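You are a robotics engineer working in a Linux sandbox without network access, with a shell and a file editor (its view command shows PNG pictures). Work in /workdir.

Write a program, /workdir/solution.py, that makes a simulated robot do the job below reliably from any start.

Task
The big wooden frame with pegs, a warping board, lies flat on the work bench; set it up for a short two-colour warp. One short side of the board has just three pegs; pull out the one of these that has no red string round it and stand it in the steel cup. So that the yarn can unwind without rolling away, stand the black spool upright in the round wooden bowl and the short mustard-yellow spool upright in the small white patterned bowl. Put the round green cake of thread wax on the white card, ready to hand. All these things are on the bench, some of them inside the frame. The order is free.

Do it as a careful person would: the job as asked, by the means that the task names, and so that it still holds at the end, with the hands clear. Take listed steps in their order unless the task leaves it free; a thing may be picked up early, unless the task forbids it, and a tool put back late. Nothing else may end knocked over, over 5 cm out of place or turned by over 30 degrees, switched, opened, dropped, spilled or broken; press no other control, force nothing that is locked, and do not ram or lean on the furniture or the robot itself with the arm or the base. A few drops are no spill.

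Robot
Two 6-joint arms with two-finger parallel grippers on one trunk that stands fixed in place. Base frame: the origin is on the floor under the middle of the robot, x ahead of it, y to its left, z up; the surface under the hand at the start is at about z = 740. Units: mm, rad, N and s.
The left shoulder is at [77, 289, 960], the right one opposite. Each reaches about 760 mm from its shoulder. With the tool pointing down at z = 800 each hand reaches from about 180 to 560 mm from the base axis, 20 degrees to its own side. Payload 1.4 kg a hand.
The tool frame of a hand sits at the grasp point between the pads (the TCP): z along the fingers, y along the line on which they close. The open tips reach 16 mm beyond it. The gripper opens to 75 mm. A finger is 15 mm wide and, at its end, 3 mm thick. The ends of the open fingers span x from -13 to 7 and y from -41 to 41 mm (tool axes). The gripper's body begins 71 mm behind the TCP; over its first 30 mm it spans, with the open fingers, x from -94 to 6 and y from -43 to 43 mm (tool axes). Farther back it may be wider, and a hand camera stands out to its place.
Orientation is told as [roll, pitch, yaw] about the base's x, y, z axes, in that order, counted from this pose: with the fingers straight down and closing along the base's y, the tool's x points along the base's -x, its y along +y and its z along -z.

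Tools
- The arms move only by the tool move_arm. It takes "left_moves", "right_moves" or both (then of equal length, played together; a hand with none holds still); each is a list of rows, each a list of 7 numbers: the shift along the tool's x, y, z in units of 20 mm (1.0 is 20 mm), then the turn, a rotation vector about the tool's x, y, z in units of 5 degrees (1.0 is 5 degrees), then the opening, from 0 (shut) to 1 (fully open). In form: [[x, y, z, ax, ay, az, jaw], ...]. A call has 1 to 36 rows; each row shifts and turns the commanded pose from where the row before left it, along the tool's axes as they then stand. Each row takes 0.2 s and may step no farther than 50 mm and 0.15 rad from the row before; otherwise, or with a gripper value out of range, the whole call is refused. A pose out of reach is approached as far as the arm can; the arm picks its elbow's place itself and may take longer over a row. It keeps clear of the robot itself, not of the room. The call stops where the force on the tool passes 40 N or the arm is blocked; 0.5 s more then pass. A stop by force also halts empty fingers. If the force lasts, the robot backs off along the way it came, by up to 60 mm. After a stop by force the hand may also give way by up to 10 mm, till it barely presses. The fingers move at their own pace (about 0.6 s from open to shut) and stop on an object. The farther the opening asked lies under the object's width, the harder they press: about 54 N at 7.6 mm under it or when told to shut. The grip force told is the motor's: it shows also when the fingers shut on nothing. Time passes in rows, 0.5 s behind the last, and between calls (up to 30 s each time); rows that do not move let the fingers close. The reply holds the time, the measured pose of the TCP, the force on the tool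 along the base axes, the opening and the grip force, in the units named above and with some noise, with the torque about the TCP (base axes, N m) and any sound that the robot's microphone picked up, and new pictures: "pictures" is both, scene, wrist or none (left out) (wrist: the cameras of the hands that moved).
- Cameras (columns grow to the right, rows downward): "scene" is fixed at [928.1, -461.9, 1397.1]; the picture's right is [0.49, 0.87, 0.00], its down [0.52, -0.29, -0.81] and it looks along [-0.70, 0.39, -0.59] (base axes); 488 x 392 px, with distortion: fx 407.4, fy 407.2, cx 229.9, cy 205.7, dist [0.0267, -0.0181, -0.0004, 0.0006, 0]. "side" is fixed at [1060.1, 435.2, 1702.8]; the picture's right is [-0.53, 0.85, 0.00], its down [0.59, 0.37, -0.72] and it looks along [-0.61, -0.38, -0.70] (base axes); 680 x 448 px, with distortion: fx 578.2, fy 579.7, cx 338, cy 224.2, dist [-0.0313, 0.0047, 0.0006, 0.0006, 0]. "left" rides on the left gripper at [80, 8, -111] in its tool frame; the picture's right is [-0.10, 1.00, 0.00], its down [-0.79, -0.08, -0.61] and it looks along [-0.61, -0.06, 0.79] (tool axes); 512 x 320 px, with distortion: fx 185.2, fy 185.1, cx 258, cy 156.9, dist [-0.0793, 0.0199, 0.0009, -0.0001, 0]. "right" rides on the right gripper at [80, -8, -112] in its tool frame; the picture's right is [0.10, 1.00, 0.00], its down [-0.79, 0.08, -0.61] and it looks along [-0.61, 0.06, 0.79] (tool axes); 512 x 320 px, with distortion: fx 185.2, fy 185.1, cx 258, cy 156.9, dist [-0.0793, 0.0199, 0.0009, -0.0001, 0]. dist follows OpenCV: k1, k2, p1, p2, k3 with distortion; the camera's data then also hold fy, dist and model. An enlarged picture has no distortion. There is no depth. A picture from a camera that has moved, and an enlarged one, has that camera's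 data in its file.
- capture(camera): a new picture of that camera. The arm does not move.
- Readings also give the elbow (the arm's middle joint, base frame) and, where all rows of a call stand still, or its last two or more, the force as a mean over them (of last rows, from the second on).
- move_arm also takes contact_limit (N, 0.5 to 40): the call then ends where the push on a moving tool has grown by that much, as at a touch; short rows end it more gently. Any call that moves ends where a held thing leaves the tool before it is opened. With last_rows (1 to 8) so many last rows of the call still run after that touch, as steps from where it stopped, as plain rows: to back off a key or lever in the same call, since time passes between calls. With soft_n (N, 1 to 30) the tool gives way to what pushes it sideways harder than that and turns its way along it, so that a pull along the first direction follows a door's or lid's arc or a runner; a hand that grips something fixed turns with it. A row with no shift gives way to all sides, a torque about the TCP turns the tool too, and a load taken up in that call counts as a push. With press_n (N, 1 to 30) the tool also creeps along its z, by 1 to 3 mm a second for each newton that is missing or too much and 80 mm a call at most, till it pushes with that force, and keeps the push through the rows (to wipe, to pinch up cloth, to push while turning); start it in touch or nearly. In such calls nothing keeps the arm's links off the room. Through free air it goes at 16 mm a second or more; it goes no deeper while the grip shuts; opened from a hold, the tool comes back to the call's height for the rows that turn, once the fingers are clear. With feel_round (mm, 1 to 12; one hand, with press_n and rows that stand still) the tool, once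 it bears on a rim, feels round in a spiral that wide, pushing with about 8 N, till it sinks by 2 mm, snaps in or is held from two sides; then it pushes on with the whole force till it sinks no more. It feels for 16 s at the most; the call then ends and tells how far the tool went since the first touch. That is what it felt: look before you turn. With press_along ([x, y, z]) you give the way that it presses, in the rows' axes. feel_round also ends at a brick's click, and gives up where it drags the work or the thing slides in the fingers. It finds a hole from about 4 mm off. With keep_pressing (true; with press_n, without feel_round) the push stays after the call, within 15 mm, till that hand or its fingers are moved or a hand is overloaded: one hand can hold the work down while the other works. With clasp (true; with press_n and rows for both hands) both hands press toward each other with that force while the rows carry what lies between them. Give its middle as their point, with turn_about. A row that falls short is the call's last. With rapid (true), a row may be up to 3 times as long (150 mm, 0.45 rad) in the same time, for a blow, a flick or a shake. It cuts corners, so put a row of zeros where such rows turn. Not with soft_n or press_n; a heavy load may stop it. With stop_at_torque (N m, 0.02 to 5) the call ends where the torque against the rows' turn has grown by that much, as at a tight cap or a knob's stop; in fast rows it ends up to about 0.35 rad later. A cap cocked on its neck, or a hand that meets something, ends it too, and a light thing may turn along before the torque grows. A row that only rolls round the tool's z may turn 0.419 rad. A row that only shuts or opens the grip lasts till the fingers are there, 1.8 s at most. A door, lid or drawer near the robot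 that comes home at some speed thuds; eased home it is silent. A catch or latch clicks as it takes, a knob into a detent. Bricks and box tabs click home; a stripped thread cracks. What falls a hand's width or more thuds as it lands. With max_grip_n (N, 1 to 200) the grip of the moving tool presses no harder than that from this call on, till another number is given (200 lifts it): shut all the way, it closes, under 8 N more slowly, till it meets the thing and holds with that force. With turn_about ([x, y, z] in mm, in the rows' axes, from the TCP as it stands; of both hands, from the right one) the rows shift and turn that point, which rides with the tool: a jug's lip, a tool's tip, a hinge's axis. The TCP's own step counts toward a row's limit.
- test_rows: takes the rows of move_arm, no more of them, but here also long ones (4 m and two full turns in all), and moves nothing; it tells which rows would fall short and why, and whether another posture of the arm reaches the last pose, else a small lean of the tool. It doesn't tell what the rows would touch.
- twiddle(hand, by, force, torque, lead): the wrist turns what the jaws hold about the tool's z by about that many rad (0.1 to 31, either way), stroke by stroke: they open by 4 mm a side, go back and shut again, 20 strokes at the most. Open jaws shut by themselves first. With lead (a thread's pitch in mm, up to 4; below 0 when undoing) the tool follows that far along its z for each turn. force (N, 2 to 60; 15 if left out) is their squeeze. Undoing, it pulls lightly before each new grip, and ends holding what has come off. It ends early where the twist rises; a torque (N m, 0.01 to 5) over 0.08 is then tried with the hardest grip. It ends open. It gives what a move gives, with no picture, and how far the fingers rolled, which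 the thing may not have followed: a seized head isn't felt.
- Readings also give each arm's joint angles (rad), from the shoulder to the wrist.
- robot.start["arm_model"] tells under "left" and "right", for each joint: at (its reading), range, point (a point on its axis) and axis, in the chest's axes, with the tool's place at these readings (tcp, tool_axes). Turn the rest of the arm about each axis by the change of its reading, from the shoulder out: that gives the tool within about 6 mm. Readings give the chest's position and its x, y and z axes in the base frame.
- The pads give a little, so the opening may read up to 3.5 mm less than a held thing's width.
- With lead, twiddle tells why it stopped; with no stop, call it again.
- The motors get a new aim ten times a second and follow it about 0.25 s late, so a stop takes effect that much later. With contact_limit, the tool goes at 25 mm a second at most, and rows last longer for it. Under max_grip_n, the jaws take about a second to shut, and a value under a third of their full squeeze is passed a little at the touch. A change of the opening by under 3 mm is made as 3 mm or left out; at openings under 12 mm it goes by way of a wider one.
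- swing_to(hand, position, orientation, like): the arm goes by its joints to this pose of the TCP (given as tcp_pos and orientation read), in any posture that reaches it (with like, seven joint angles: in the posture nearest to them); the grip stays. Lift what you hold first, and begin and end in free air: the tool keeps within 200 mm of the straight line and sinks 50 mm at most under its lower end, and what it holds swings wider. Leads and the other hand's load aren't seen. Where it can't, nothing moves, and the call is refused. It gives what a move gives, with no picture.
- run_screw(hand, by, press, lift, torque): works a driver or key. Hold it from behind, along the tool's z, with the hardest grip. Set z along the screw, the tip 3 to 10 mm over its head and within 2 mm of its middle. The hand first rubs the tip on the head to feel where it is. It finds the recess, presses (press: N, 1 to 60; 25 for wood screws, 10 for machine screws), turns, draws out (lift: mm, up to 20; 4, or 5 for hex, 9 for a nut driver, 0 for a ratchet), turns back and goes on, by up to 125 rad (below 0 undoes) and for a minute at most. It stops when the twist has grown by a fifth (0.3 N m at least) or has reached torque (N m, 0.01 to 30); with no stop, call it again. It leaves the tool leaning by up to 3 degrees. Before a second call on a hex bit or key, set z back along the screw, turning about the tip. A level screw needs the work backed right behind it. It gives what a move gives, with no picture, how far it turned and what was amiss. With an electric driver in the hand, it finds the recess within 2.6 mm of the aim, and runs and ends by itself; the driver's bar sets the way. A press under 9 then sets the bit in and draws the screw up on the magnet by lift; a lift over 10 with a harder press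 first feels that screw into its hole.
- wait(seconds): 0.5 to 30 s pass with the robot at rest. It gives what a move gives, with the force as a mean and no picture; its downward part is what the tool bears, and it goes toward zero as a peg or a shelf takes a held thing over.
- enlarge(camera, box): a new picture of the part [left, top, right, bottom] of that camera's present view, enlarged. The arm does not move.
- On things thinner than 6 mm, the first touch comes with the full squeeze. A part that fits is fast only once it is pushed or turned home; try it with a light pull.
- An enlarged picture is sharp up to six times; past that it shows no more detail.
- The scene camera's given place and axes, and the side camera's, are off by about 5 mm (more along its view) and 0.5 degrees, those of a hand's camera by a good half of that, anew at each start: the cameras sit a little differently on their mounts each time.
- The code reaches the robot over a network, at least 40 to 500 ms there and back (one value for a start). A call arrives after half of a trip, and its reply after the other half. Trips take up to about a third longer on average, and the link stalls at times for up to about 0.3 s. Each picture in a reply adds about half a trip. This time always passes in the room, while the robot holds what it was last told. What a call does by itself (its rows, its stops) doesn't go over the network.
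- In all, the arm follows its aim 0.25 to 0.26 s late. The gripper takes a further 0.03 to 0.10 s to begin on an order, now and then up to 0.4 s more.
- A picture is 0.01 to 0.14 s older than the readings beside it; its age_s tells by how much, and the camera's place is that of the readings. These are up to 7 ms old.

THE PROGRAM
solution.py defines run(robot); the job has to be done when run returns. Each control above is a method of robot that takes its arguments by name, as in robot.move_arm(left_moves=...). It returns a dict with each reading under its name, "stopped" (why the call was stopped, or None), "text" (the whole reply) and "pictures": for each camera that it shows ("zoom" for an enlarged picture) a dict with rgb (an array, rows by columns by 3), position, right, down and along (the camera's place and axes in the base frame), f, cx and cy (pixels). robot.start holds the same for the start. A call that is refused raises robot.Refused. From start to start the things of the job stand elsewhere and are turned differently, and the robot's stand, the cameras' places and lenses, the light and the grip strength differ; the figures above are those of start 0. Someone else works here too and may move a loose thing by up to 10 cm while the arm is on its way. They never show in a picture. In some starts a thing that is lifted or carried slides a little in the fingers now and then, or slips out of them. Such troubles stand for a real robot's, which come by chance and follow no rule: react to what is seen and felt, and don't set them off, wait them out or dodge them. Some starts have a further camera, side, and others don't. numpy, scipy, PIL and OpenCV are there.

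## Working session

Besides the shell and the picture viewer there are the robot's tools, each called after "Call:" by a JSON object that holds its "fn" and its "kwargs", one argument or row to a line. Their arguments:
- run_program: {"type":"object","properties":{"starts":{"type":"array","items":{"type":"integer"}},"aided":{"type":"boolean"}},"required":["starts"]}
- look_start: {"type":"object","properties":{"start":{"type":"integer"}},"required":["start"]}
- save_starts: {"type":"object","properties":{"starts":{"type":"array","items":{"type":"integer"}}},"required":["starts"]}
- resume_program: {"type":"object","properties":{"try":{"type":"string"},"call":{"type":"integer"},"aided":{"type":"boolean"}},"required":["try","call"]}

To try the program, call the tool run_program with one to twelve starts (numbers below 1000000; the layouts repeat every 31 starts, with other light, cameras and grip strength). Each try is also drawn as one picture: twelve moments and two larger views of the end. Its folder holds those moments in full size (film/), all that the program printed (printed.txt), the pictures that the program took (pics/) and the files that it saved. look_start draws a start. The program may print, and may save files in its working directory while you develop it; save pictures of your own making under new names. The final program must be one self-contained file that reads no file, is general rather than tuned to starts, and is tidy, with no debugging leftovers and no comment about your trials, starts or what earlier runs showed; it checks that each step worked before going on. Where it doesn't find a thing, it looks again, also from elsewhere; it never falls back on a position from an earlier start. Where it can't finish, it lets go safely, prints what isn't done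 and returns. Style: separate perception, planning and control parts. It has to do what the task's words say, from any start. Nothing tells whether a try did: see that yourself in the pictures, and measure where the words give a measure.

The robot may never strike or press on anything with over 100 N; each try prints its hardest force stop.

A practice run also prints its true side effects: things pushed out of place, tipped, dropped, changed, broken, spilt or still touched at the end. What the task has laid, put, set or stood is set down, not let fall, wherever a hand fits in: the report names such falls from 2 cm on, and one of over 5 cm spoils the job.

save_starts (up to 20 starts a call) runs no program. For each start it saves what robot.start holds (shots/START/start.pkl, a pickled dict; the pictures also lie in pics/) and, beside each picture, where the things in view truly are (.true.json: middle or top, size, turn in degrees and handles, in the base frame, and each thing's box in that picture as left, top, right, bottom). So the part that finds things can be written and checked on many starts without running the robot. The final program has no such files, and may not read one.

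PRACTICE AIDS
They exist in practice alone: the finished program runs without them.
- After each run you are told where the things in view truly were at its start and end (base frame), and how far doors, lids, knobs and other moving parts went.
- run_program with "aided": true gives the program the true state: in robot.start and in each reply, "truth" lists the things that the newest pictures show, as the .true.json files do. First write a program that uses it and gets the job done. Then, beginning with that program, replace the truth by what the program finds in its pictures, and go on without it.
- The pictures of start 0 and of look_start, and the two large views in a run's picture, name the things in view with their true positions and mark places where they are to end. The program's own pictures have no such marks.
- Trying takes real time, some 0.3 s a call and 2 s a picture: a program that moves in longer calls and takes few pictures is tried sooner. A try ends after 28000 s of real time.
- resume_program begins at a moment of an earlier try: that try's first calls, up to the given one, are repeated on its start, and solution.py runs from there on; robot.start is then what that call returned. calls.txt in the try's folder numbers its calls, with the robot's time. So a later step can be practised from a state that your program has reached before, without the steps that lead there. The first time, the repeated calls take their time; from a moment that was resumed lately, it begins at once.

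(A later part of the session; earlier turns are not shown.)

Call:
{"fn": "run_program", "kwargs": {
  "starts": [10,11,12,13,14,15,16,17],
  "aided": true
}}

```text
start 10: the program ran to its end; ended at 219 s after 169 calls; force stops 0; side effects: none; picture: runs/014_start10/film.png
truly, at the start (base frame, mm): idle peg middle [380.0, -144.0, 863.0], turned -90.0 degrees; steel cup top [360.0, 100.0, 744.0], turned -90.0 degrees; yarn spool middle [370.0, 260.0, 797.0], turned -90.0 degrees; wooden bowl top [500.0, 190.0, 747.0], turned -90.0 degrees; yarn spool middle [272.0, -310.0, 779.0], turned -71.0 degrees; patterned bowl top [395.0, -310.0, 744.0], turned 22.0 degrees; wax cake middle [420.0, 0.0, 748.0], turned -90.0 degrees; warp card middle [510.0, 70.0, 740.0], turned -86.0 degrees; steel cup middle [360.0, 100.0, 798.0], turned -90.0 degrees; patterned bowl middle [395.0, -310.0, 768.0], turned 22.0 degrees; wooden bowl middle [500.0, 190.0, 770.0], turned -90.0 degrees; warping board middle [515.0, 295.0, 776.0], turned -90.0 degrees; zero key middle [562.0, -501.0, 775.0], slid to -0.0 (shut 0.0, open 4.0); end counter middle [550.0, -520.0, 757.0], turned -90.0 degrees; count key middle [562.0, -535.0, 775.0], slid to -0.0 (shut 0.0, open 4.0); spare peg middle [565.0, 293.0, 753.0], turned -90.0 degrees
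truly, at the end (base frame, mm): idle peg middle [361.0, 102.0, 832.0], turned -68.0 degrees; steel cup top [360.0, 100.0, 744.0], turned -90.0 degrees; yarn spool middle [502.0, 187.0, 803.0], turned -98.0 degrees; wooden bowl top [500.0, 190.0, 747.0], turned -90.0 degrees; yarn spool middle [393.0, -310.0, 782.0], turned -71.0 degrees; patterned bowl top [395.0, -310.0, 744.0], turned 22.0 degrees; wax cake middle [509.0, 66.0, 749.0], turned -123.0 degrees; warp card middle [509.0, 68.0, 740.0], turned -86.0 degrees; patterned bowl middle [395.0, -310.0, 768.0], turned 22.0 degrees; start ring middle [478.0, 437.0, 743.0], turned -90.0 degrees; warping board middle [514.0, 295.0, 776.0], turned -90.0 degrees; steel cup middle [360.0, 100.0, 798.0], turned -90.0 degrees; idle peg middle [312.0, 743.0, 840.0], turned -90.0 degrees; spare peg middle [565.0, 353.0, 753.0], turned -90.0 degrees; wooden bowl middle [500.0, 190.0, 770.0], turned -90.0 degrees; zero key middle [562.0, -501.0, 775.0], slid to -0.0 (shut 0.0, open 4.0)
truly, parts that move: zero key slides from 0 (shut) to 4 (open) mm: -0 at the start, -0 to -0 on the way, -0 at the end; count key slides from 0 (shut) to 4 (open) mm: -0 at the start, -0 to -0 on the way, -0 at the end; tool drawer slides from 0 (shut) to 300 (open) mm: 0 at the start, 0 to 0 on the way, 0 at the end
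undone [] cpu 37 calls 169 wax [ 0. -2.] t0 bla [ 2. -3.] t0 mus [-2.  0.] t0 peg [1. 2.] t0

start 11: the program ran to its end; ended at 216 s after 158 calls; force stops 0; side effects: none; picture: runs/014_start11/film.png
truly, at the start (base frame, mm): idle peg middle [430.0, -144.0, 863.0], turned -90.0 degrees; steel cup top [410.0, 100.0, 744.0], turned -90.0 degrees; yarn spool middle [420.0, 260.0, 797.0], turned -90.0 degrees; wooden bowl top [550.0, 190.0, 747.0], turned -90.0 degrees; yarn spool middle [367.0, -380.0, 779.0], turned 9.0 degrees; patterned bowl top [360.0, -265.0, 744.0], turned -86.0 degrees; wax cake middle [470.0, 0.0, 748.0], turned -90.0 degrees; warp card middle [560.0, 70.0, 740.0], turned -86.0 degrees; steel cup middle [410.0, 100.0, 798.0], turned -90.0 degrees; patterned bowl middle [360.0, -265.0, 768.0], turned -86.0 degrees; wooden bowl middle [550.0, 190.0, 770.0], turned -90.0 degrees; zero key middle [612.0, -501.0, 775.0], slid to -0.0 (shut 0.0, open 4.0); end counter middle [600.0, -520.0, 757.0], turned -90.0 degrees; old warp slip middle [565.0, -75.0, 740.0], its own corners [[533.0, -9.0, 740.0], [522.0, -135.0, 740.0], [597.0, -142.0, 740.0], [608.0, -15.0, 740.0]], 100% lying open; count key middle [612.0, -535.0, 775.0], slid to -0.0 (shut 0.0, open 4.0); warping board middle [565.0, 295.0, 776.0], turned -90.0 degrees
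truly, at the end (base frame, mm): idle peg middle [414.0, 104.0, 832.0], turned -67.0 degrees; steel cup top [410.0, 100.0, 744.0], turned -90.0 degrees; yarn spool middle [554.0, 187.0, 803.0], turned -97.0 degrees; wooden bowl top [550.0, 190.0, 747.0], turned -90.0 degrees; yarn spool middle [358.0, -265.0, 782.0], turned 32.0 degrees; patterned bowl top [360.0, -265.0, 744.0], turned -86.0 degrees; wax cake middle [562.0, 69.0, 749.0], turned -113.0 degrees; warp card middle [560.0, 71.0, 740.0], turned -86.0 degrees; patterned bowl middle [360.0, -265.0, 768.0], turned -86.0 degrees; start ring middle [528.0, 437.0, 743.0], turned -90.0 degrees; idle peg middle [362.0, 743.0, 840.0], turned -90.0 degrees; warping board middle [564.0, 295.0, 776.0], turned -90.0 degrees; steel cup middle [410.0, 100.0, 798.0], turned -90.0 degrees; idle peg middle [431.0, 743.0, 841.0], turned -90.0 degrees; wooden bowl middle [550.0, 190.0, 770.0], turned -90.0 degrees; zero key middle [612.0, -501.0, 775.0], slid to -0.0 (shut 0.0, open 4.0)
truly, parts that move: zero key slides from 0 (shut) to 4 (open) mm: -0 at the start, -0 to -0 on the way, -0 at the end; count key slides from 0 (shut) to 4 (open) mm: -0 at the start, -0 to -0 on the way, -0 at the end; tool drawer slides from 0 (shut) to 300 (open) mm: 0 at the start, 0 to 0 on the way, 0 at the end
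undone [] cpu 34 calls 158 wax [ 2. -2.] t0 bla [ 4. -3.] t0 mus [-2.  0.] t0 peg [4. 4.] t0

start 12: the program ran to its end; ended at 278 s after 193 calls; force stops 0; side effects: none; picture: runs/014_start12/film.png
truly, at the start (base frame, mm): idle peg middle [430.0, -94.0, 863.0], turned -90.0 degrees; steel cup top [410.0, 150.0, 744.0], turned -90.0 degrees; yarn spool middle [420.0, 310.0, 797.0], turned -90.0 degrees; wooden bowl top [550.0, 240.0, 747.0], turned -90.0 degrees; yarn spool middle [326.0, -310.0, 779.0], turned 9.0 degrees; patterned bowl top [443.0, -302.0, 744.0], turned -46.0 degrees; wax cake middle [470.0, 50.0, 748.0], turned -90.0 degrees; warp card middle [560.0, 120.0, 740.0], turned -86.0 degrees; steel cup middle [410.0, 150.0, 798.0], turned -90.0 degrees; patterned bowl middle [443.0, -302.0, 768.0], turned -46.0 degrees; wooden bowl middle [550.0, 240.0, 770.0], turned -90.0 degrees; end counter middle [600.0, -470.0, 757.0], turned -90.0 degrees; zero key middle [612.0, -451.0, 775.0], slid to -0.0 (shut 0.0, open 4.0); count key middle [612.0, -485.0, 775.0], slid to -0.0 (shut 0.0, open 4.0); warping board middle [565.0, 345.0, 776.0], turned -90.0 degrees; old warp slip middle [565.0, -25.0, 740.0], its own corners [[533.0, 41.0, 740.0], [522.0, -85.0, 740.0], [597.0, -92.0, 740.0], [608.0, 35.0, 740.0]], 100% lying open
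truly, at the end (base frame, mm): idle peg middle [412.0, 149.0, 832.0], turned -67.0 degrees; steel cup top [410.0, 150.0, 744.0], turned -90.0 degrees; yarn spool middle [554.0, 237.0, 803.0], turned -100.0 degrees; wooden bowl top [550.0, 240.0, 747.0], turned -90.0 degrees; yarn spool middle [441.0, -300.0, 783.0], turned -65.0 degrees; patterned bowl top [443.0, -302.0, 744.0], turned -46.0 degrees; wax cake middle [558.0, 118.0, 749.0], turned -120.0 degrees; warp card middle [557.0, 118.0, 740.0], turned -86.0 degrees; patterned bowl middle [443.0, -302.0, 768.0], turned -46.0 degrees; steel cup middle [410.0, 150.0, 798.0], turned -90.0 degrees; start ring middle [528.0, 487.0, 743.0], turned -90.0 degrees; warping board middle [565.0, 345.0, 776.0], turned -90.0 degrees; wooden bowl middle [550.0, 240.0, 770.0], turned -90.0 degrees; zero key middle [612.0, -451.0, 775.0], slid to -0.0 (shut 0.0, open 4.0); end counter middle [600.0, -470.0, 757.0], turned -90.0 degrees; count key middle [612.0, -485.0, 775.0], slid to -0.0 (shut 0.0, open 4.0)
truly, parts that move: zero key slides from 0 (shut) to 4 (open) mm: -0 at the start, -0 to -0 on the way, -0 at the end; count key slides from 0 (shut) to 4 (open) mm: -0 at the start, -0 to -0 on the way, -0 at the end; tool drawer slides from 0 (shut) to 300 (open) mm: 0 at the start, 0 to 0 on the way, 0 at the end
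Setback: the fingers missed the wax.
undone [] cpu 38 calls 193 wax [1. 0.] t0 bla [ 4. -3.] t0 mus [-2.  2.] t0 peg [ 2. -1.] t0

start 13: the program ran to its end; ended at 281 s after 173 calls; force stops 0; side effects: none; picture: runs/014_start13/film.png
truly, at the start (base frame, mm): idle peg middle [480.0, -144.0, 863.0], turned -90.0 degrees; steel cup top [460.0, 100.0, 744.0], turned -90.0 degrees; yarn spool middle [470.0, 260.0, 797.0], turned -90.0 degrees; wooden bowl top [600.0, 190.0, 747.0], turned -90.0 degrees; yarn spool middle [460.0, -238.0, 779.0], turned -32.0 degrees; patterned bowl top [514.0, -341.0, 744.0], turned 95.0 degrees; wax cake middle [520.0, 0.0, 748.0], turned -90.0 degrees; warp card middle [610.0, 70.0, 740.0], turned -86.0 degrees; steel cup middle [460.0, 100.0, 798.0], turned -90.0 degrees; patterned bowl middle [514.0, -341.0, 768.0], turned 95.0 degrees; wooden bowl middle [600.0, 190.0, 770.0], turned -90.0 degrees; warping board middle [615.0, 295.0, 776.0], turned -90.0 degrees; old warp slip middle [615.0, -75.0, 740.0], its own corners [[583.0, -9.0, 740.0], [572.0, -135.0, 740.0], [647.0, -142.0, 740.0], [658.0, -15.0, 740.0]], 100% lying open
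truly, at the end (base frame, mm): idle peg middle [462.0, 106.0, 832.0], turned -67.0 degrees; steel cup top [460.0, 100.0, 744.0], turned -90.0 degrees; yarn spool middle [600.0, 187.0, 803.0], turned -97.0 degrees; wooden bowl top [600.0, 190.0, 747.0], turned -90.0 degrees; yarn spool middle [516.0, -343.0, 782.0], turned -47.0 degrees; wax cake middle [611.0, 69.0, 749.0], turned -98.0 degrees; warp card middle [608.0, 67.0, 740.0], turned -86.0 degrees; patterned bowl middle [514.0, -341.0, 768.0], turned 95.0 degrees; start ring middle [578.0, 437.0, 743.0], turned -90.0 degrees; idle peg middle [412.0, 743.0, 840.0], turned -90.0 degrees; steel cup middle [460.0, 100.0, 798.0], turned -90.0 degrees; warping board middle [614.0, 295.0, 776.0], turned -90.0 degrees; shuttle drawer middle [487.0, 457.0, 626.0], slid to 0.0 (shut 0.0, open 300.0); idle peg middle [481.0, 743.0, 841.0], turned -90.0 degrees
truly, parts that move: tool drawer slides from 0 (shut) to 300 (open) mm: 0 at the start, 0 to 0 on the way, 0 at the end; shuttle drawer slides from 0 (shut) to 300 (open) mm: 0 at the start, 0 to 0 on the way, 0 at the end; zero key slides from 0 (shut) to 4 (open) mm: -0 at the start, -0 to -0 on the way, -0 at the end; count key slides from 0 (shut) to 4 (open) mm: -0 at the start, -0 to -0 on the way, -0 at the end
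Setback: the wax has no room.
undone [] cpu 38 calls 173 wax [3. 2.] t0 bla [ 0. -3.] t0 mus [ 2. -2.] t0 peg [2. 6.] t0

start 14: the program ran to its end; ended at 230 s after 152 calls; force stops 0; side effects: none; picture: runs/014_start14/film.png
truly, at the start (base frame, mm): idle peg middle [430.0, -194.0, 863.0], turned -90.0 degrees; steel cup top [410.0, 50.0, 744.0], turned -90.0 degrees; yarn spool middle [420.0, 210.0, 797.0], turned -90.0 degrees; wooden bowl top [550.0, 140.0, 747.0], turned -90.0 degrees; yarn spool middle [304.0, -397.0, 779.0], turned 1.0 degrees; patterned bowl top [432.0, -326.0, 744.0], turned 18.0 degrees; wax cake middle [470.0, -50.0, 748.0], turned -90.0 degrees; warp card middle [560.0, 20.0, 740.0], turned -86.0 degrees; patterned bowl middle [432.0, -326.0, 768.0], turned 18.0 degrees; steel cup middle [410.0, 50.0, 798.0], turned -90.0 degrees; end peg middle [637.0, -195.0, 866.0], turned -90.0 degrees; old warp slip middle [565.0, -125.0, 740.0], its own corners [[533.0, -59.0, 740.0], [522.0, -185.0, 740.0], [597.0, -192.0, 740.0], [608.0, -65.0, 740.0]], 100% lying open; pencil middle [600.0, -215.0, 744.0], turned -2.0 degrees; turning peg middle [706.0, -195.0, 872.0], turned -90.0 degrees; tool drawer middle [436.0, -268.0, 626.0], slid to 0.0 (shut 0.0, open 300.0); woven sample middle [627.0, -352.0, 741.0], its own corners [[521.0, -244.0, 742.0], [526.0, -461.0, 741.0], [726.0, -457.0, 741.0], [721.0, -240.0, 741.0]], 100% lying open
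truly, at the end (base frame, mm): idle peg middle [409.0, 53.0, 832.0], turned -56.0 degrees; steel cup top [410.0, 50.0, 744.0], turned -90.0 degrees; yarn spool middle [553.0, 137.0, 803.0], turned -89.0 degrees; wooden bowl top [550.0, 140.0, 747.0], turned -90.0 degrees; yarn spool middle [435.0, -325.0, 782.0], turned -57.0 degrees; patterned bowl top [432.0, -326.0, 744.0], turned 18.0 degrees; wax cake middle [560.0, 19.0, 749.0], turned -112.0 degrees; warp card middle [560.0, 20.0, 740.0], turned -86.0 degrees; patterned bowl middle [432.0, -326.0, 768.0], turned 18.0 degrees; idle peg middle [362.0, 693.0, 840.0], turned -90.0 degrees; start ring middle [528.0, 387.0, 743.0], turned -90.0 degrees; idle peg middle [431.0, 693.0, 841.0], turned -90.0 degrees; warping board middle [565.0, 245.0, 776.0], turned -90.0 degrees; steel cup middle [410.0, 50.0, 798.0], turned -90.0 degrees; tool drawer middle [436.0, -268.0, 626.0], slid to 0.0 (shut 0.0, open 300.0); spare peg middle [615.0, 303.0, 753.0], turned -90.0 degrees
truly, parts that move: tool drawer slides from 0 (shut) to 300 (open) mm: 0 at the start, 0 to 0 on the way, 0 at the end; zero key slides from 0 (shut) to 4 (open) mm: -0 at the start, -0 to -0 on the way, -0 at the end; count key slides from 0 (shut) to 4 (open) mm: -0 at the start, -0 to -0 on the way, -0 at the end
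undone [] cpu 34 calls 152 wax [ 0. -1.] t0 bla [ 3. -3.] t0 mus [3. 1.] t0 peg [-1.  3.] t0

start 15: the program ran to its end; ended at 230 s after 174 calls; force stops 0; side effects: none; picture: runs/014_start15/film.png
truly, at the start (base frame, mm): idle peg middle [480.0, -194.0, 863.0], turned -90.0 degrees; steel cup top [460.0, 50.0, 744.0], turned -90.0 degrees; yarn spool middle [470.0, 210.0, 797.0], turned -90.0 degrees; wooden bowl top [600.0, 140.0, 747.0], turned -90.0 degrees; yarn spool middle [324.0, -408.0, 779.0], turned -60.0 degrees; patterned bowl top [477.0, -416.0, 744.0], turned 64.0 degrees; wax cake middle [520.0, -50.0, 748.0], turned -90.0 degrees; warp card middle [610.0, 20.0, 740.0], turned -86.0 degrees; steel cup middle [460.0, 50.0, 798.0], turned -90.0 degrees; patterned bowl middle [477.0, -416.0, 768.0], turned 64.0 degrees; tool drawer middle [486.0, -268.0, 626.0], slid to 0.0 (shut 0.0, open 300.0); end peg middle [687.0, -195.0, 866.0], turned -90.0 degrees; wooden bowl middle [600.0, 140.0, 770.0], turned -90.0 degrees; old warp slip middle [615.0, -125.0, 740.0], its own corners [[583.0, -59.0, 740.0], [572.0, -185.0, 740.0], [647.0, -192.0, 740.0], [658.0, -65.0, 740.0]], 100% lying open; pencil middle [650.0, -215.0, 744.0], turned -2.0 degrees; warping board middle [615.0, 245.0, 776.0], turned -90.0 degrees
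truly, at the end (base frame, mm): idle peg middle [463.0, 52.0, 832.0], turned -66.0 degrees; steel cup top [460.0, 50.0, 744.0], turned -90.0 degrees; yarn spool middle [604.0, 138.0, 803.0], turned -89.0 degrees; wooden bowl top [600.0, 140.0, 747.0], turned -90.0 degrees; yarn spool middle [478.0, -416.0, 782.0], turned -41.0 degrees; patterned bowl top [477.0, -416.0, 744.0], turned 65.0 degrees; wax cake middle [612.0, 22.0, 749.0], turned -105.0 degrees; warp card middle [611.0, 21.0, 740.0], turned -86.0 degrees; patterned bowl middle [477.0, -416.0, 768.0], turned 65.0 degrees; idle peg middle [412.0, 693.0, 840.0], turned -90.0 degrees; idle peg middle [481.0, 693.0, 841.0], turned -90.0 degrees; start ring middle [578.0, 387.0, 743.0], turned -90.0 degrees; shuttle drawer middle [486.0, 407.0, 626.0], slid to 0.0 (shut 0.0, open 300.0)
truly, parts that move: tool drawer slides from 0 (shut) to 300 (open) mm: 0 at the start, 0 to 0 on the way, 0 at the end; shuttle drawer slides from 0 (shut) to 300 (open) mm: 0 at the start, 0 to 0 on the way, 0 at the end; zero key slides from 0 (shut) to 4 (open) mm: -0 at the start, -0 to -0 on the way, -0 at the end; count key slides from 0 (shut) to 4 (open) mm: -0 at the start, -0 to -0 on the way, -0 at the end
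Setback: the mustard spool is not where it was.
undone [] cpu 34 calls 174 wax [1. 1.] t0 bla [ 4. -2.] t0 mus [1. 0.] t0 peg [3. 2.] t0

start 16: the program ran to its end; ended at 264 s after 161 calls; force stops 0; side effects: none; picture: runs/014_start16/film.png
truly, at the start (base frame, mm): idle peg middle [430.0, -194.0, 863.0], turned -90.0 degrees; steel cup top [410.0, 50.0, 744.0], turned -90.0 degrees; yarn spool middle [420.0, 210.0, 797.0], turned -90.0 degrees; wooden bowl top [550.0, 140.0, 747.0], turned -90.0 degrees; yarn spool middle [338.0, -403.0, 779.0], turned 90.0 degrees; patterned bowl top [429.0, -419.0, 744.0], turned 89.0 degrees; wax cake middle [470.0, -50.0, 748.0], turned -90.0 degrees; warp card middle [560.0, 20.0, 740.0], turned -86.0 degrees; steel cup middle [410.0, 50.0, 798.0], turned -90.0 degrees; patterned bowl middle [429.0, -419.0, 768.0], turned 89.0 degrees; end peg middle [637.0, -195.0, 866.0], turned -90.0 degrees; pencil middle [600.0, -215.0, 744.0], turned -2.0 degrees; old warp slip middle [565.0, -125.0, 740.0], its own corners [[533.0, -59.0, 740.0], [522.0, -185.0, 740.0], [597.0, -192.0, 740.0], [608.0, -65.0, 740.0]], 100% lying open; tool drawer middle [436.0, -268.0, 626.0], slid to 0.0 (shut 0.0, open 300.0); wooden bowl middle [550.0, 140.0, 770.0], turned -90.0 degrees; woven sample middle [627.0, -352.0, 741.0], its own corners [[521.0, -244.0, 742.0], [526.0, -461.0, 741.0], [726.0, -457.0, 741.0], [721.0, -240.0, 741.0]], 100% lying open
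truly, at the end (base frame, mm): idle peg middle [408.0, 51.0, 832.0], turned -59.0 degrees; steel cup top [410.0, 50.0, 744.0], turned -90.0 degrees; yarn spool middle [551.0, 137.0, 803.0], turned -97.0 degrees; wooden bowl top [550.0, 140.0, 747.0], turned -90.0 degrees; yarn spool middle [429.0, -418.0, 782.0], turned 98.0 degrees; patterned bowl top [429.0, -419.0, 744.0], turned 89.0 degrees; wax cake middle [562.0, 23.0, 749.0], turned -97.0 degrees; warp card middle [561.0, 20.0, 740.0], turned -86.0 degrees; patterned bowl middle [429.0, -419.0, 768.0], turned 89.0 degrees; idle peg middle [362.0, 693.0, 840.0], turned -90.0 degrees; idle peg middle [431.0, 693.0, 841.0], turned -90.0 degrees; start ring middle [528.0, 387.0, 743.0], turned -90.0 degrees; warping board middle [564.0, 245.0, 776.0], turned -90.0 degrees; tool drawer middle [436.0, -268.0, 626.0], slid to 0.0 (shut 0.0, open 300.0); steel cup middle [410.0, 50.0, 798.0], turned -90.0 degrees; zero key middle [612.0, -551.0, 775.0], slid to -0.0 (shut 0.0, open 4.0)
truly, parts that move: tool drawer slides from 0 (shut) to 300 (open) mm: 0 at the start, 0 to 0 on the way, 0 at the end; shuttle drawer slides from 0 (shut) to 300 (open) mm: 0 at the start, 0 to 0 on the way, 0 at the end; zero key slides from 0 (shut) to 4 (open) mm: -0 at the start, -0 to -0 on the way, -0 at the end; count key slides from 0 (shut) to 4 (open) mm: -0 at the start, -0 to -0 on the way, -0 at the end
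undone [] cpu 33 calls 161 wax [1. 3.] t0 bla [ 1. -3.] t0 mus [0. 1.] t0 peg [-2.  1.] t0

start 17: the program ran to its end; ended at 273 s after 212 calls; force stops 0; side effects: none; picture: runs/014_start17/film.png
truly, at the start (base frame, mm): idle peg middle [430.0, -194.0, 863.0], turned -90.0 degrees; steel cup top [410.0, 50.0, 744.0], turned -90.0 degrees; yarn spool middle [420.0, 210.0, 797.0], turned -90.0 degrees; wooden bowl top [550.0, 140.0, 747.0], turned -90.0 degrees; yarn spool middle [328.0, -330.0, 779.0], turned 145.0 degrees; patterned bowl top [451.0, -341.0, 744.0], turned -22.0 degrees; wax cake middle [470.0, -50.0, 748.0], turned -90.0 degrees; warp card middle [560.0, 20.0, 740.0], turned -86.0 degrees; steel cup middle [410.0, 50.0, 798.0], turned -90.0 degrees; wooden bowl middle [550.0, 140.0, 770.0], turned -90.0 degrees; patterned bowl middle [451.0, -341.0, 768.0], turned -22.0 degrees; warping board middle [565.0, 245.0, 776.0], turned -90.0 degrees; spare peg middle [615.0, 243.0, 753.0], turned -90.0 degrees; spare peg middle [615.0, 273.0, 753.0], turned -90.0 degrees; peg tray middle [615.0, 275.0, 754.0], turned -90.0 degrees; start ring middle [528.0, 387.0, 743.0], turned -90.0 degrees
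truly, at the end (base frame, mm): idle peg middle [410.0, 52.0, 832.0], turned -58.0 degrees; steel cup top [410.0, 50.0, 744.0], turned -90.0 degrees; yarn spool middle [551.0, 138.0, 803.0], turned -98.0 degrees; wooden bowl top [550.0, 140.0, 747.0], turned -90.0 degrees; yarn spool middle [454.0, -341.0, 782.0], turned -84.0 degrees; patterned bowl top [451.0, -341.0, 744.0], turned -22.0 degrees; wax cake middle [563.0, 18.0, 749.0], turned -112.0 degrees; warp card middle [559.0, 20.0, 740.0], turned -86.0 degrees; patterned bowl middle [451.0, -341.0, 768.0], turned -22.0 degrees; idle peg middle [362.0, 693.0, 840.0], turned -90.0 degrees; idle peg middle [431.0, 693.0, 841.0], turned -90.0 degrees; start ring middle [528.0, 387.0, 743.0], turned -90.0 degrees; shuttle drawer middle [436.0, 407.0, 626.0], slid to 0.0 (shut 0.0, open 300.0); warping board middle [564.0, 245.0, 776.0], turned -90.0 degrees; tool drawer middle [436.0, -268.0, 626.0], slid to 0.0 (shut 0.0, open 300.0); steel cup middle [410.0, 50.0, 798.0], turned -90.0 degrees
truly, parts that move: tool drawer slides from 0 (shut) to 300 (open) mm: 0 at the start, 0 to 0 on the way, 0 at the end; zero key slides from 0 (shut) to 4 (open) mm: -0 at the start, -0 to -0 on the way, -0 at the end; count key slides from 0 (shut) to 4 (open) mm: -0 at the start, -0 to -0 on the way, -0 at the end; shuttle drawer slides from 0 (shut) to 300 (open) mm: 0 at the start, 0 to 0 on the way, 0 at the end
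Setback: the mustard spool is not where it was.
Setback: it slipped out of the fingers.
undone [] cpu 45 calls 212 wax [ 4. -2.] t0 bla [ 1. -2.] t0 mus [3. 0.] t0 peg [0. 2.] t0
```

```bash
cd /workdir; echo 12; sed -n 3,22p runs/014_start12/trace.txt | cut -c1-190; echo 13; sed -n 3,22p runs/014_start13/trace.txt | cut -c1-190; echo 17; grep -B8 -A22 "slipped" runs/014_start17/trace.txt | cut -c1-190
```

```text
12
[0 0s] pegs True [1.5 8.4 1.9 1.1 9.4 8.9 1. ]
[0 0s] look scene,right,left,side  cpu 4.5  sight bla,car,cup,mus,wax,whi,woo | 
[6 0s] redness [[0.06, 0.03], [1.21, 1.1], [1.22, 0.05]]
[6 0s] ==== transfer ('wax',)
[8 20s] travel left [436.   67.8 885. ] h-22 t19 off [-2.3  2.6  2.7]
[9 20s] look left  cpu 0.2  sight car,cup,peg,wax,whi,woo | woode [ 4.2 -1.6 -0. ] tilt 0/0
[11 25s] settle [450.9  62.1 800.6] h-22 t20 off [ 2.1 -1.7 -0. ] [-0.2 -0.3 -0. ] lag [ 2.1 -1.4  5.1]
[12 25s] look left  cpu 0.2  sight wax | woode [ 4.2 -1.6 -0. ] tilt 0/0
[16 30s] settle [464.2  56.7 761.1] h-22 t20 off [-3.4  2.   1.1] [0.7 0.9 0.2] lag [-15.7   7.4   9.7]
[17 30s] look left  cpu 0.2  sight wax | woode [ 4.2 -1.6 -0. ] tilt 0/0
[18 31s] settle [464.1  56.8 761.1] h-22 t20 off [-4.5  0.8  1.3] [0.7 1.  0. ] lag [-20.3   8.2  10.8]
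[19 36s] closed 0.0
[19 36s] Setback: the fingers missed the wax.
[26 43s] look left,right,scene,side  cpu 0.7  sight bla,car,cup,mus,peg,wax,whi,woo | 
[26 43s] ==== transfer ('wax',)
[28 50s] travel left [442.8  61.7 885. ] h-14 t15 off [-0.3  0.8 -2.1]
[29 50s] look left  cpu 0.2  sight car,cup,peg,wax,whi,woo | woode [ 4.8 -1.3 -0. ] tilt 0/0
[31 54s] settle [454.9  58.7 801.9] h-15 t15 off [-0.1 -0.6 -0.4] [-0.1 -0.2  0.3] lag [ 1.9 -2.3  6.6]
[32 54s] look left  cpu 0.2  sight car,wax | woode [ 4.8 -1.3 -0. ] tilt 0/0
[36 59s] settle [465.4  55.8 761.4] h-15 t15 off [ 7.2 -4.3  1.8] [-0.9 -1.4 -0.1] lag [10.  -6.4 13.8]
13
[0 0s] pegs True [1.3 9.  1.5 0.9 9.5 8.7 2.1]
[0 0s] look scene,right,left,side  cpu 4.7  sight bla,car,cup,mus,wax,whi,woo | 
[6 0s] redness [[0.05, 0.07], [1.29, 1.2], [1.28, 1.2]]
[6 0s] ==== transfer ('wax',)
[8 20s] travel right [ 250. -410.  985.] h0 t0 off [ 2.4 -0.8  0.1]
[9 23s] travel left [483.  11. 885.] h-22 t19 off [-2.1  2.1  5.2]
[10 23s] look left  cpu 0.2  sight car,cup,mus,peg,wax,woo | 
[10 23s] Setback: the wax has no room.
[16 27s] look left,right,scene,side  cpu 0.8  sight bla,car,cup,mus,peg,wax,whi,woo | 
[16 27s] ==== transfer ('wax',)
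[18 36s] travel left [250. 400. 985.] h0 t0 off [ 0.5  0.2 -2.4]
[19 42s] travel right [479.2 -35.5 885. ] h45 t29 off [ 2.  -0.3  5.8]
[20 42s] look right  cpu 0.9  sight car,cup,wax,woo | 
[21 47s] settle [494.9 -19.5 796.8] h45 t29 off [ 0.9 -1.6  1.4] [-0.  -0.5  0.5] lag [ 2.8 -2.1  7.3]
[22 47s] look right  cpu 0.2  sight car,wax,woo | 
[26 53s] settle [509.9  -4.3 760.5] h45 t29 off [ 1.1  0.5 -1.6] [0.1 0.  0. ] lag [4.3 0.3 2.4]
[27 53s] look right  cpu 0.2  sight car,wax | 
[28 55s] settle [510.   -4.1 760.5] h45 t29 off [ 1.   0.4 -2.2] [0.3 0.1 0.2] lag [5.3 0.7 0.2]
[29 58s] closed 37.0
[31 63s] travel right [559.4  36.8 870. ] h37 t41 off [-1.1 -0.8  0.6]
17
[101 129s] settle [ 290.6 -441.9  829.5] h52 t25 off [-0.5 -0.6 -0.3] [-0.1  0.1 -0.1] lag [ 0.6 -3.8  2.7]
[102 129s] look right  cpu 0.4  sight  | musta [ 2.4 15.  15. ] tilt 0/93
[104 129s] look right,scene,side  cpu 0.7  sight bla,car,cup,mus,peg,wax,whi,woo | musta [ 2.8 15.  15. ] tilt 0/93
[106 133s] settle [ 301.7 -427.9  791.5] h52 t25 off [ 0.5  0.7 -0.4] [ 0.2 -0.2 -0.1] lag [ 2.2 -1.8  2.6]
[107 133s] look right UNUSED cpu 0.3  sight  | musta [ 2.8 15.  15. ] tilt 0/93
[109 133s] look scene,side  cpu 0.3  sight bla,car,cup,mus,peg,wax,whi,woo | musta [ 3.5 14.8 15. ] tilt 0/93
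[110 136s] closed 42.9
[111 139s] STOPPED stopped in row 5 (right hand): the held thing left the tool; the commanded pose is now the measured one
[111 139s] Setback: it slipped out of the fingers.
[118 144s] look left,right,scene,side  cpu 4.5  sight bla,car,cup,mus,peg,wax,whi,woo | 
[118 144s] ==== transfer ('mustard spool',)
[121 160s] travel right [ 258.4 -495.5  885. ] h-122 t45 off [-1.2  2.3 -2.8]
[122 160s] look right  cpu 0.1  sight mus,whi | 
[124 164s] settle [ 274.6 -468.3  798.3] h-123 t45 off [-1.   0.8 -1.2] [ 0.1  0.1 -0.1] lag [-3.2 -1.  -0.2]
[125 164s] look right  cpu 0.1  sight mus | 
[129 168s] settle [ 291.  -443.8  768.6] h-123 t45 off [ 0.6 -1.2  1.7] [-0.1 -0.4 -0.1] lag [ 0.3 -6.4  7. ]
[130 168s] look right  cpu 0.1  sight mus | 
[134 171s] settle [ 290.9 -443.9  768.6] h-123 t45 off [ 0.5 -1.2  3.6] [ 0.6 -0.4 -0.1] lag [ 2.5 -9.6 19.3]
[135 174s] closed 48.5
[138 185s] travel right [ 402.2 -373.1  871. ] h25 t44 off [-4.2  0.2 -4.7]
[139 185s] look right  cpu 0.2  sight peg,whi | 
[141 185s] load support 0.88 hold [31.1 -0.4 40.9] tilt 2.4 open 48.5 musta [-0.3  0.4  1.4] tilt 2/4
[143 188s] settle [ 449.  -349.3  870.9] h25 t45 off [ 1.1 -0.2  1. ] [ 0.  -0.6  0.1] lag [-6.7  1.5 -2.7]
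[144 188s] look right  cpu 0.2  sight peg | 
[146 188s] look right,scene,side  cpu 0.4  sight bla,car,cup,peg,wax,whi,woo | 
[148 188s] load support 0.88 hold [31.3 -0.2 41.3] tilt 1.1 open 48.5 musta [-0.1  0.5  1.1] tilt 1/3
[150 192s] look right  cpu 0.2  sight whi | 
[157 199s] touched [ 455.7 -345.8  744.5]
[160 203s] look right  cpu 0.2  sight mus,whi | 
[160 203s] ==== transfer ('peg',)
[162 208s] travel right [ 379.3 -213.7  987.2] h15 t35 off [-2.3 -0.6 -1.8]
```

```bash
cd /workdir; echo 17; grep -B16 "^\[101 " runs/014_start17/trace.txt | cut -c1-190; echo; sed -n 22,34p runs/014_start12/trace.txt | cut -c1-190; cd dev; cat t_x.py; export OMP_NUM_THREADS=1; python t_x.py 014_start12 "[9,12,17,26,32,37]" 2>&1 | tail -5
```

```text
17
[69 84s] look left  cpu 0.2  sight car,wax,woo | 
[76 91s] touched [553.  130.7 745.4]
[79 95s] look left  cpu 0.2  sight bla,car,wax,woo | 
[79 95s] ==== transfer ('mustard spool',)
[81 102s] travel left [250. 400. 985.] h0 t0 off [ 3.3  0.4 -1.6]
[82 106s] travel right [ 324.5 -298.7  885. ] h-82 t24 off [-1.2 -0.5  0.3]
[83 106s] look right  cpu 0.1  sight mus,whi | 
[85 110s] settle [ 327.  -317.1  829.5] h-82 t25 off [ 0.3 -0.9 -0.2] [-0.2 -0.  -0.2] lag [2.5 0.7 3. ]
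[86 110s] look right UNUSED cpu 0.3  sight  | musta [ 28.5 101.1  15. ] tilt 0/93
[88 110s] look scene,side  cpu 0.5  sight bla,car,cup,mus,peg,wax,whi,woo | musta [ 2.3 15.2 15. ] tilt 0/93
[88 110s] Setback: the mustard spool is not where it was.
[94 114s] look left,right,scene,side  cpu 0.9  sight bla,car,cup,mus,peg,wax,whi,woo | musta [ 2.7 15.1 15. ] tilt 0/93
[94 114s] ==== transfer ('mustard spool',)
[96 125s] travel right [ 279.2 -457.   885. ] h52 t25 off [ 1.1  1.6 -0.1]
[97 125s] look right  cpu 0.2  sight whi | musta [ 2.9 15.1 15. ] tilt 0/93
[99 125s] look right,scene,side  cpu 0.5  sight bla,car,cup,mus,peg,wax,whi,woo | musta [ 2.5 15.1 15. ] tilt 0/93
[101 129s] settle [ 290.6 -441.9  829.5] h52 t25 off [-0.5 -0.6 -0.3] [-0.1  0.1 -0.1] lag [ 0.6 -3.8  2.7]

[36 59s] settle [465.4  55.8 761.4] h-15 t15 off [ 7.2 -4.3  1.8] [-0.9 -1.4 -0.1] lag [10.  -6.4 13.8]
[37 59s] look left  cpu 0.2  sight car,wax | woode [ 4.8 -1.2 -0. ] tilt 0/0
[38 61s] settle [465.2  55.6 761.4] h-15 t15 off [ 6.9 -5.5  1.8] [-1.1 -1.6 -0.3] lag [ 17.  -11.8  16.2]
[39 64s] closed 36.8
[41 70s] travel left [523.5 158.6 870. ] h-44 t16 off [ 0.3 -0.8  2.7]
[42 70s] look left  cpu 0.2  sight mus,peg,woo | wax [ 5.2 -1.6  1.2] tilt 0/1 woode [ 5.4 -1.8 -0. ] tilt 0/0
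[44 70s] look left,scene,side  cpu 0.5  sight bla,car,cup,mus,peg,whi,woo | wax [ 4.7 -1.7  1.3] tilt 0/1
[46 70s] load support 0.93 hold [ 9.6 -1.1 20.4] tilt 0.2 open 36.8 wax [ 2.7 -1.2  1.3] tilt 0/1
[47 76s] settle [560.2 122.8 797.6] h-44 t16 off [1.3 0.5 2.3] [-0.4 -0.2 -0.3] lag [ 1.6 -0.3  5.2]
[48 76s] look left  cpu 0.2  sight  | 
[50 76s] look left,scene,side  cpu 0.4  sight bla,car,cup,mus,peg,whi,woo | 
[52 76s] load support 0.95 hold [10.  -0.9 19.6] tilt 0.4 open 36.8 wax [ 1.8 -1.6  0.8] tilt 0/1
[54 79s] look left  cpu 0.1  sight car | 
from wr import *
ims=[]
def hook(W,i,V,Z):
    if i in eval(sys.argv[2]): ims.extend(show(v,W.solids(),2,True) for v in (V or [])+Z)
replay(sys.argv[1],max(eval(sys.argv[2])),9999,hook)
sheet(ims,'../viz/a.png',3,(600,390))
```

View /workdir/viz/a.png

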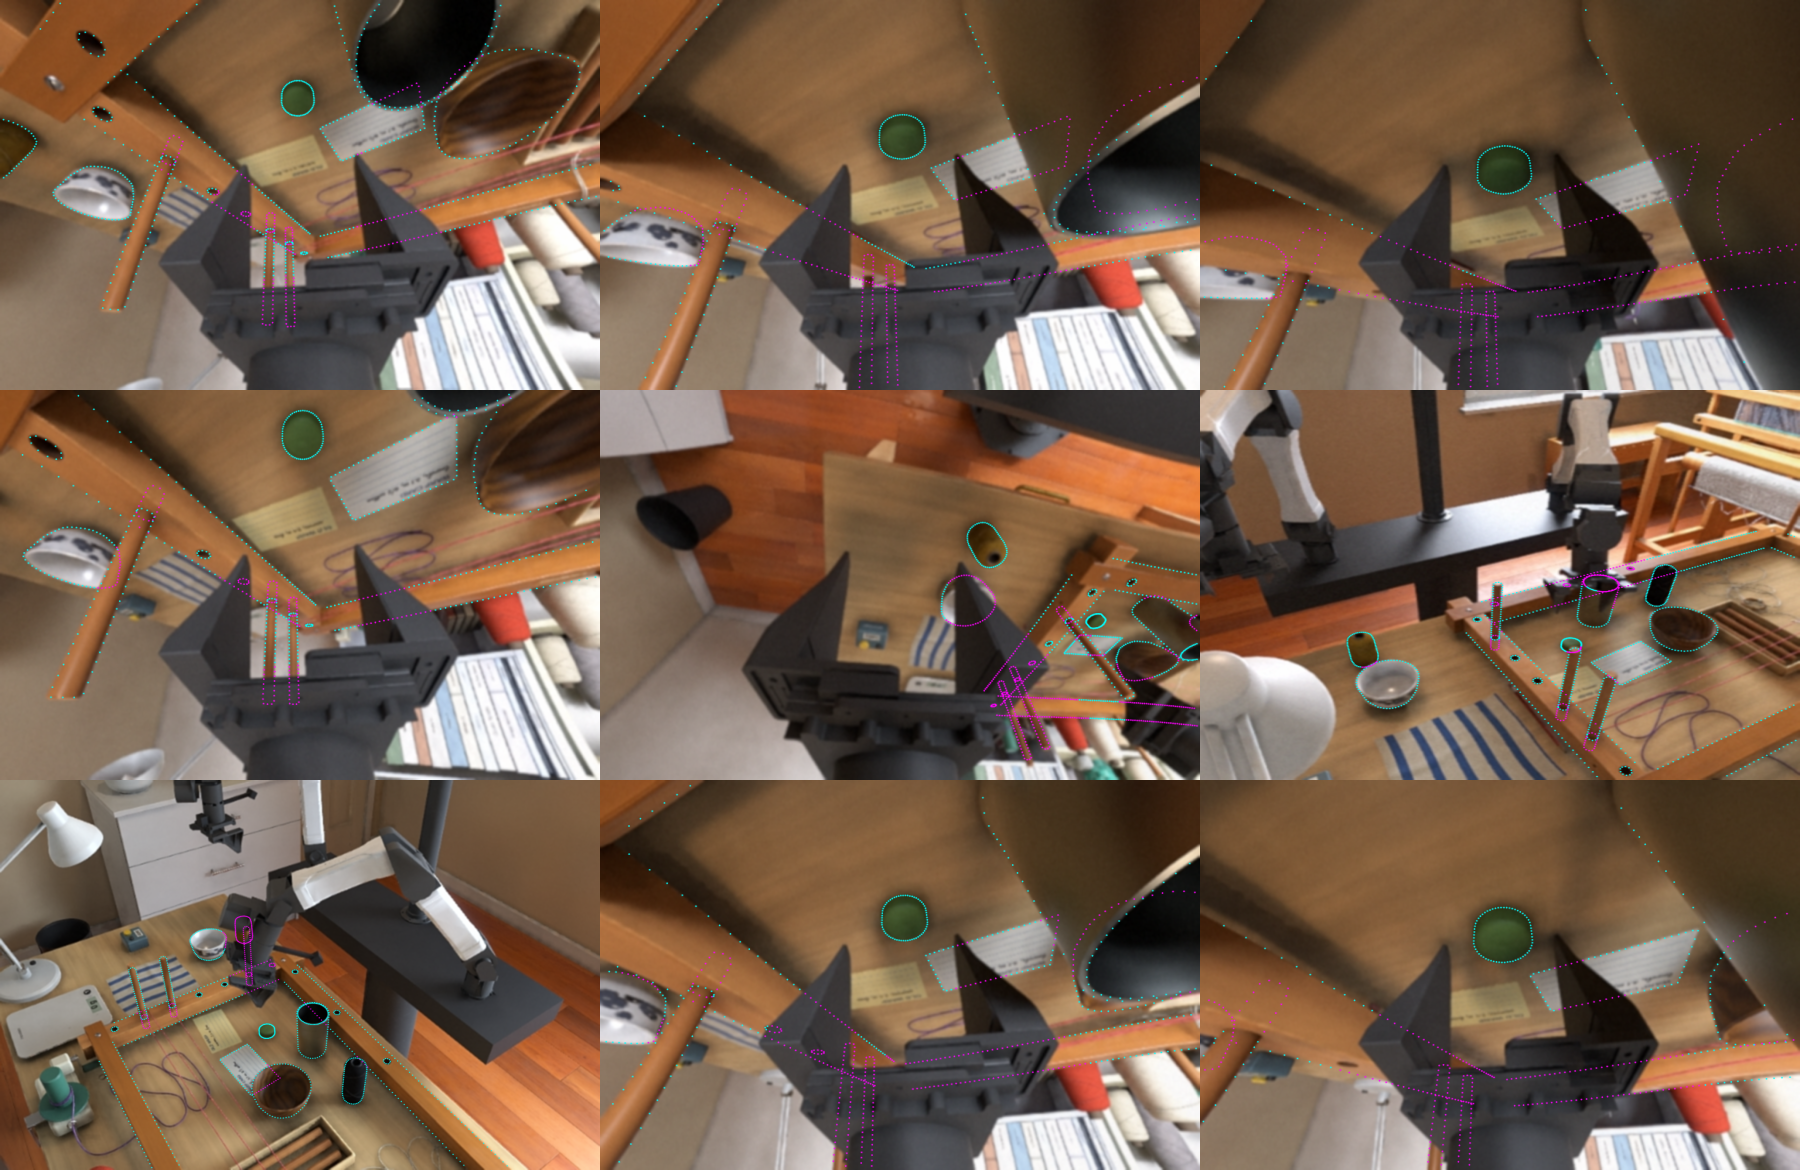

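```bash
cd /workdir/dev; export OMP_NUM_THREADS=1; python t_x.py 014_start17 "[83,86,97,102,122,125,130,139,150]" 2>&1 | tail -5
```

```text
(no output)
```

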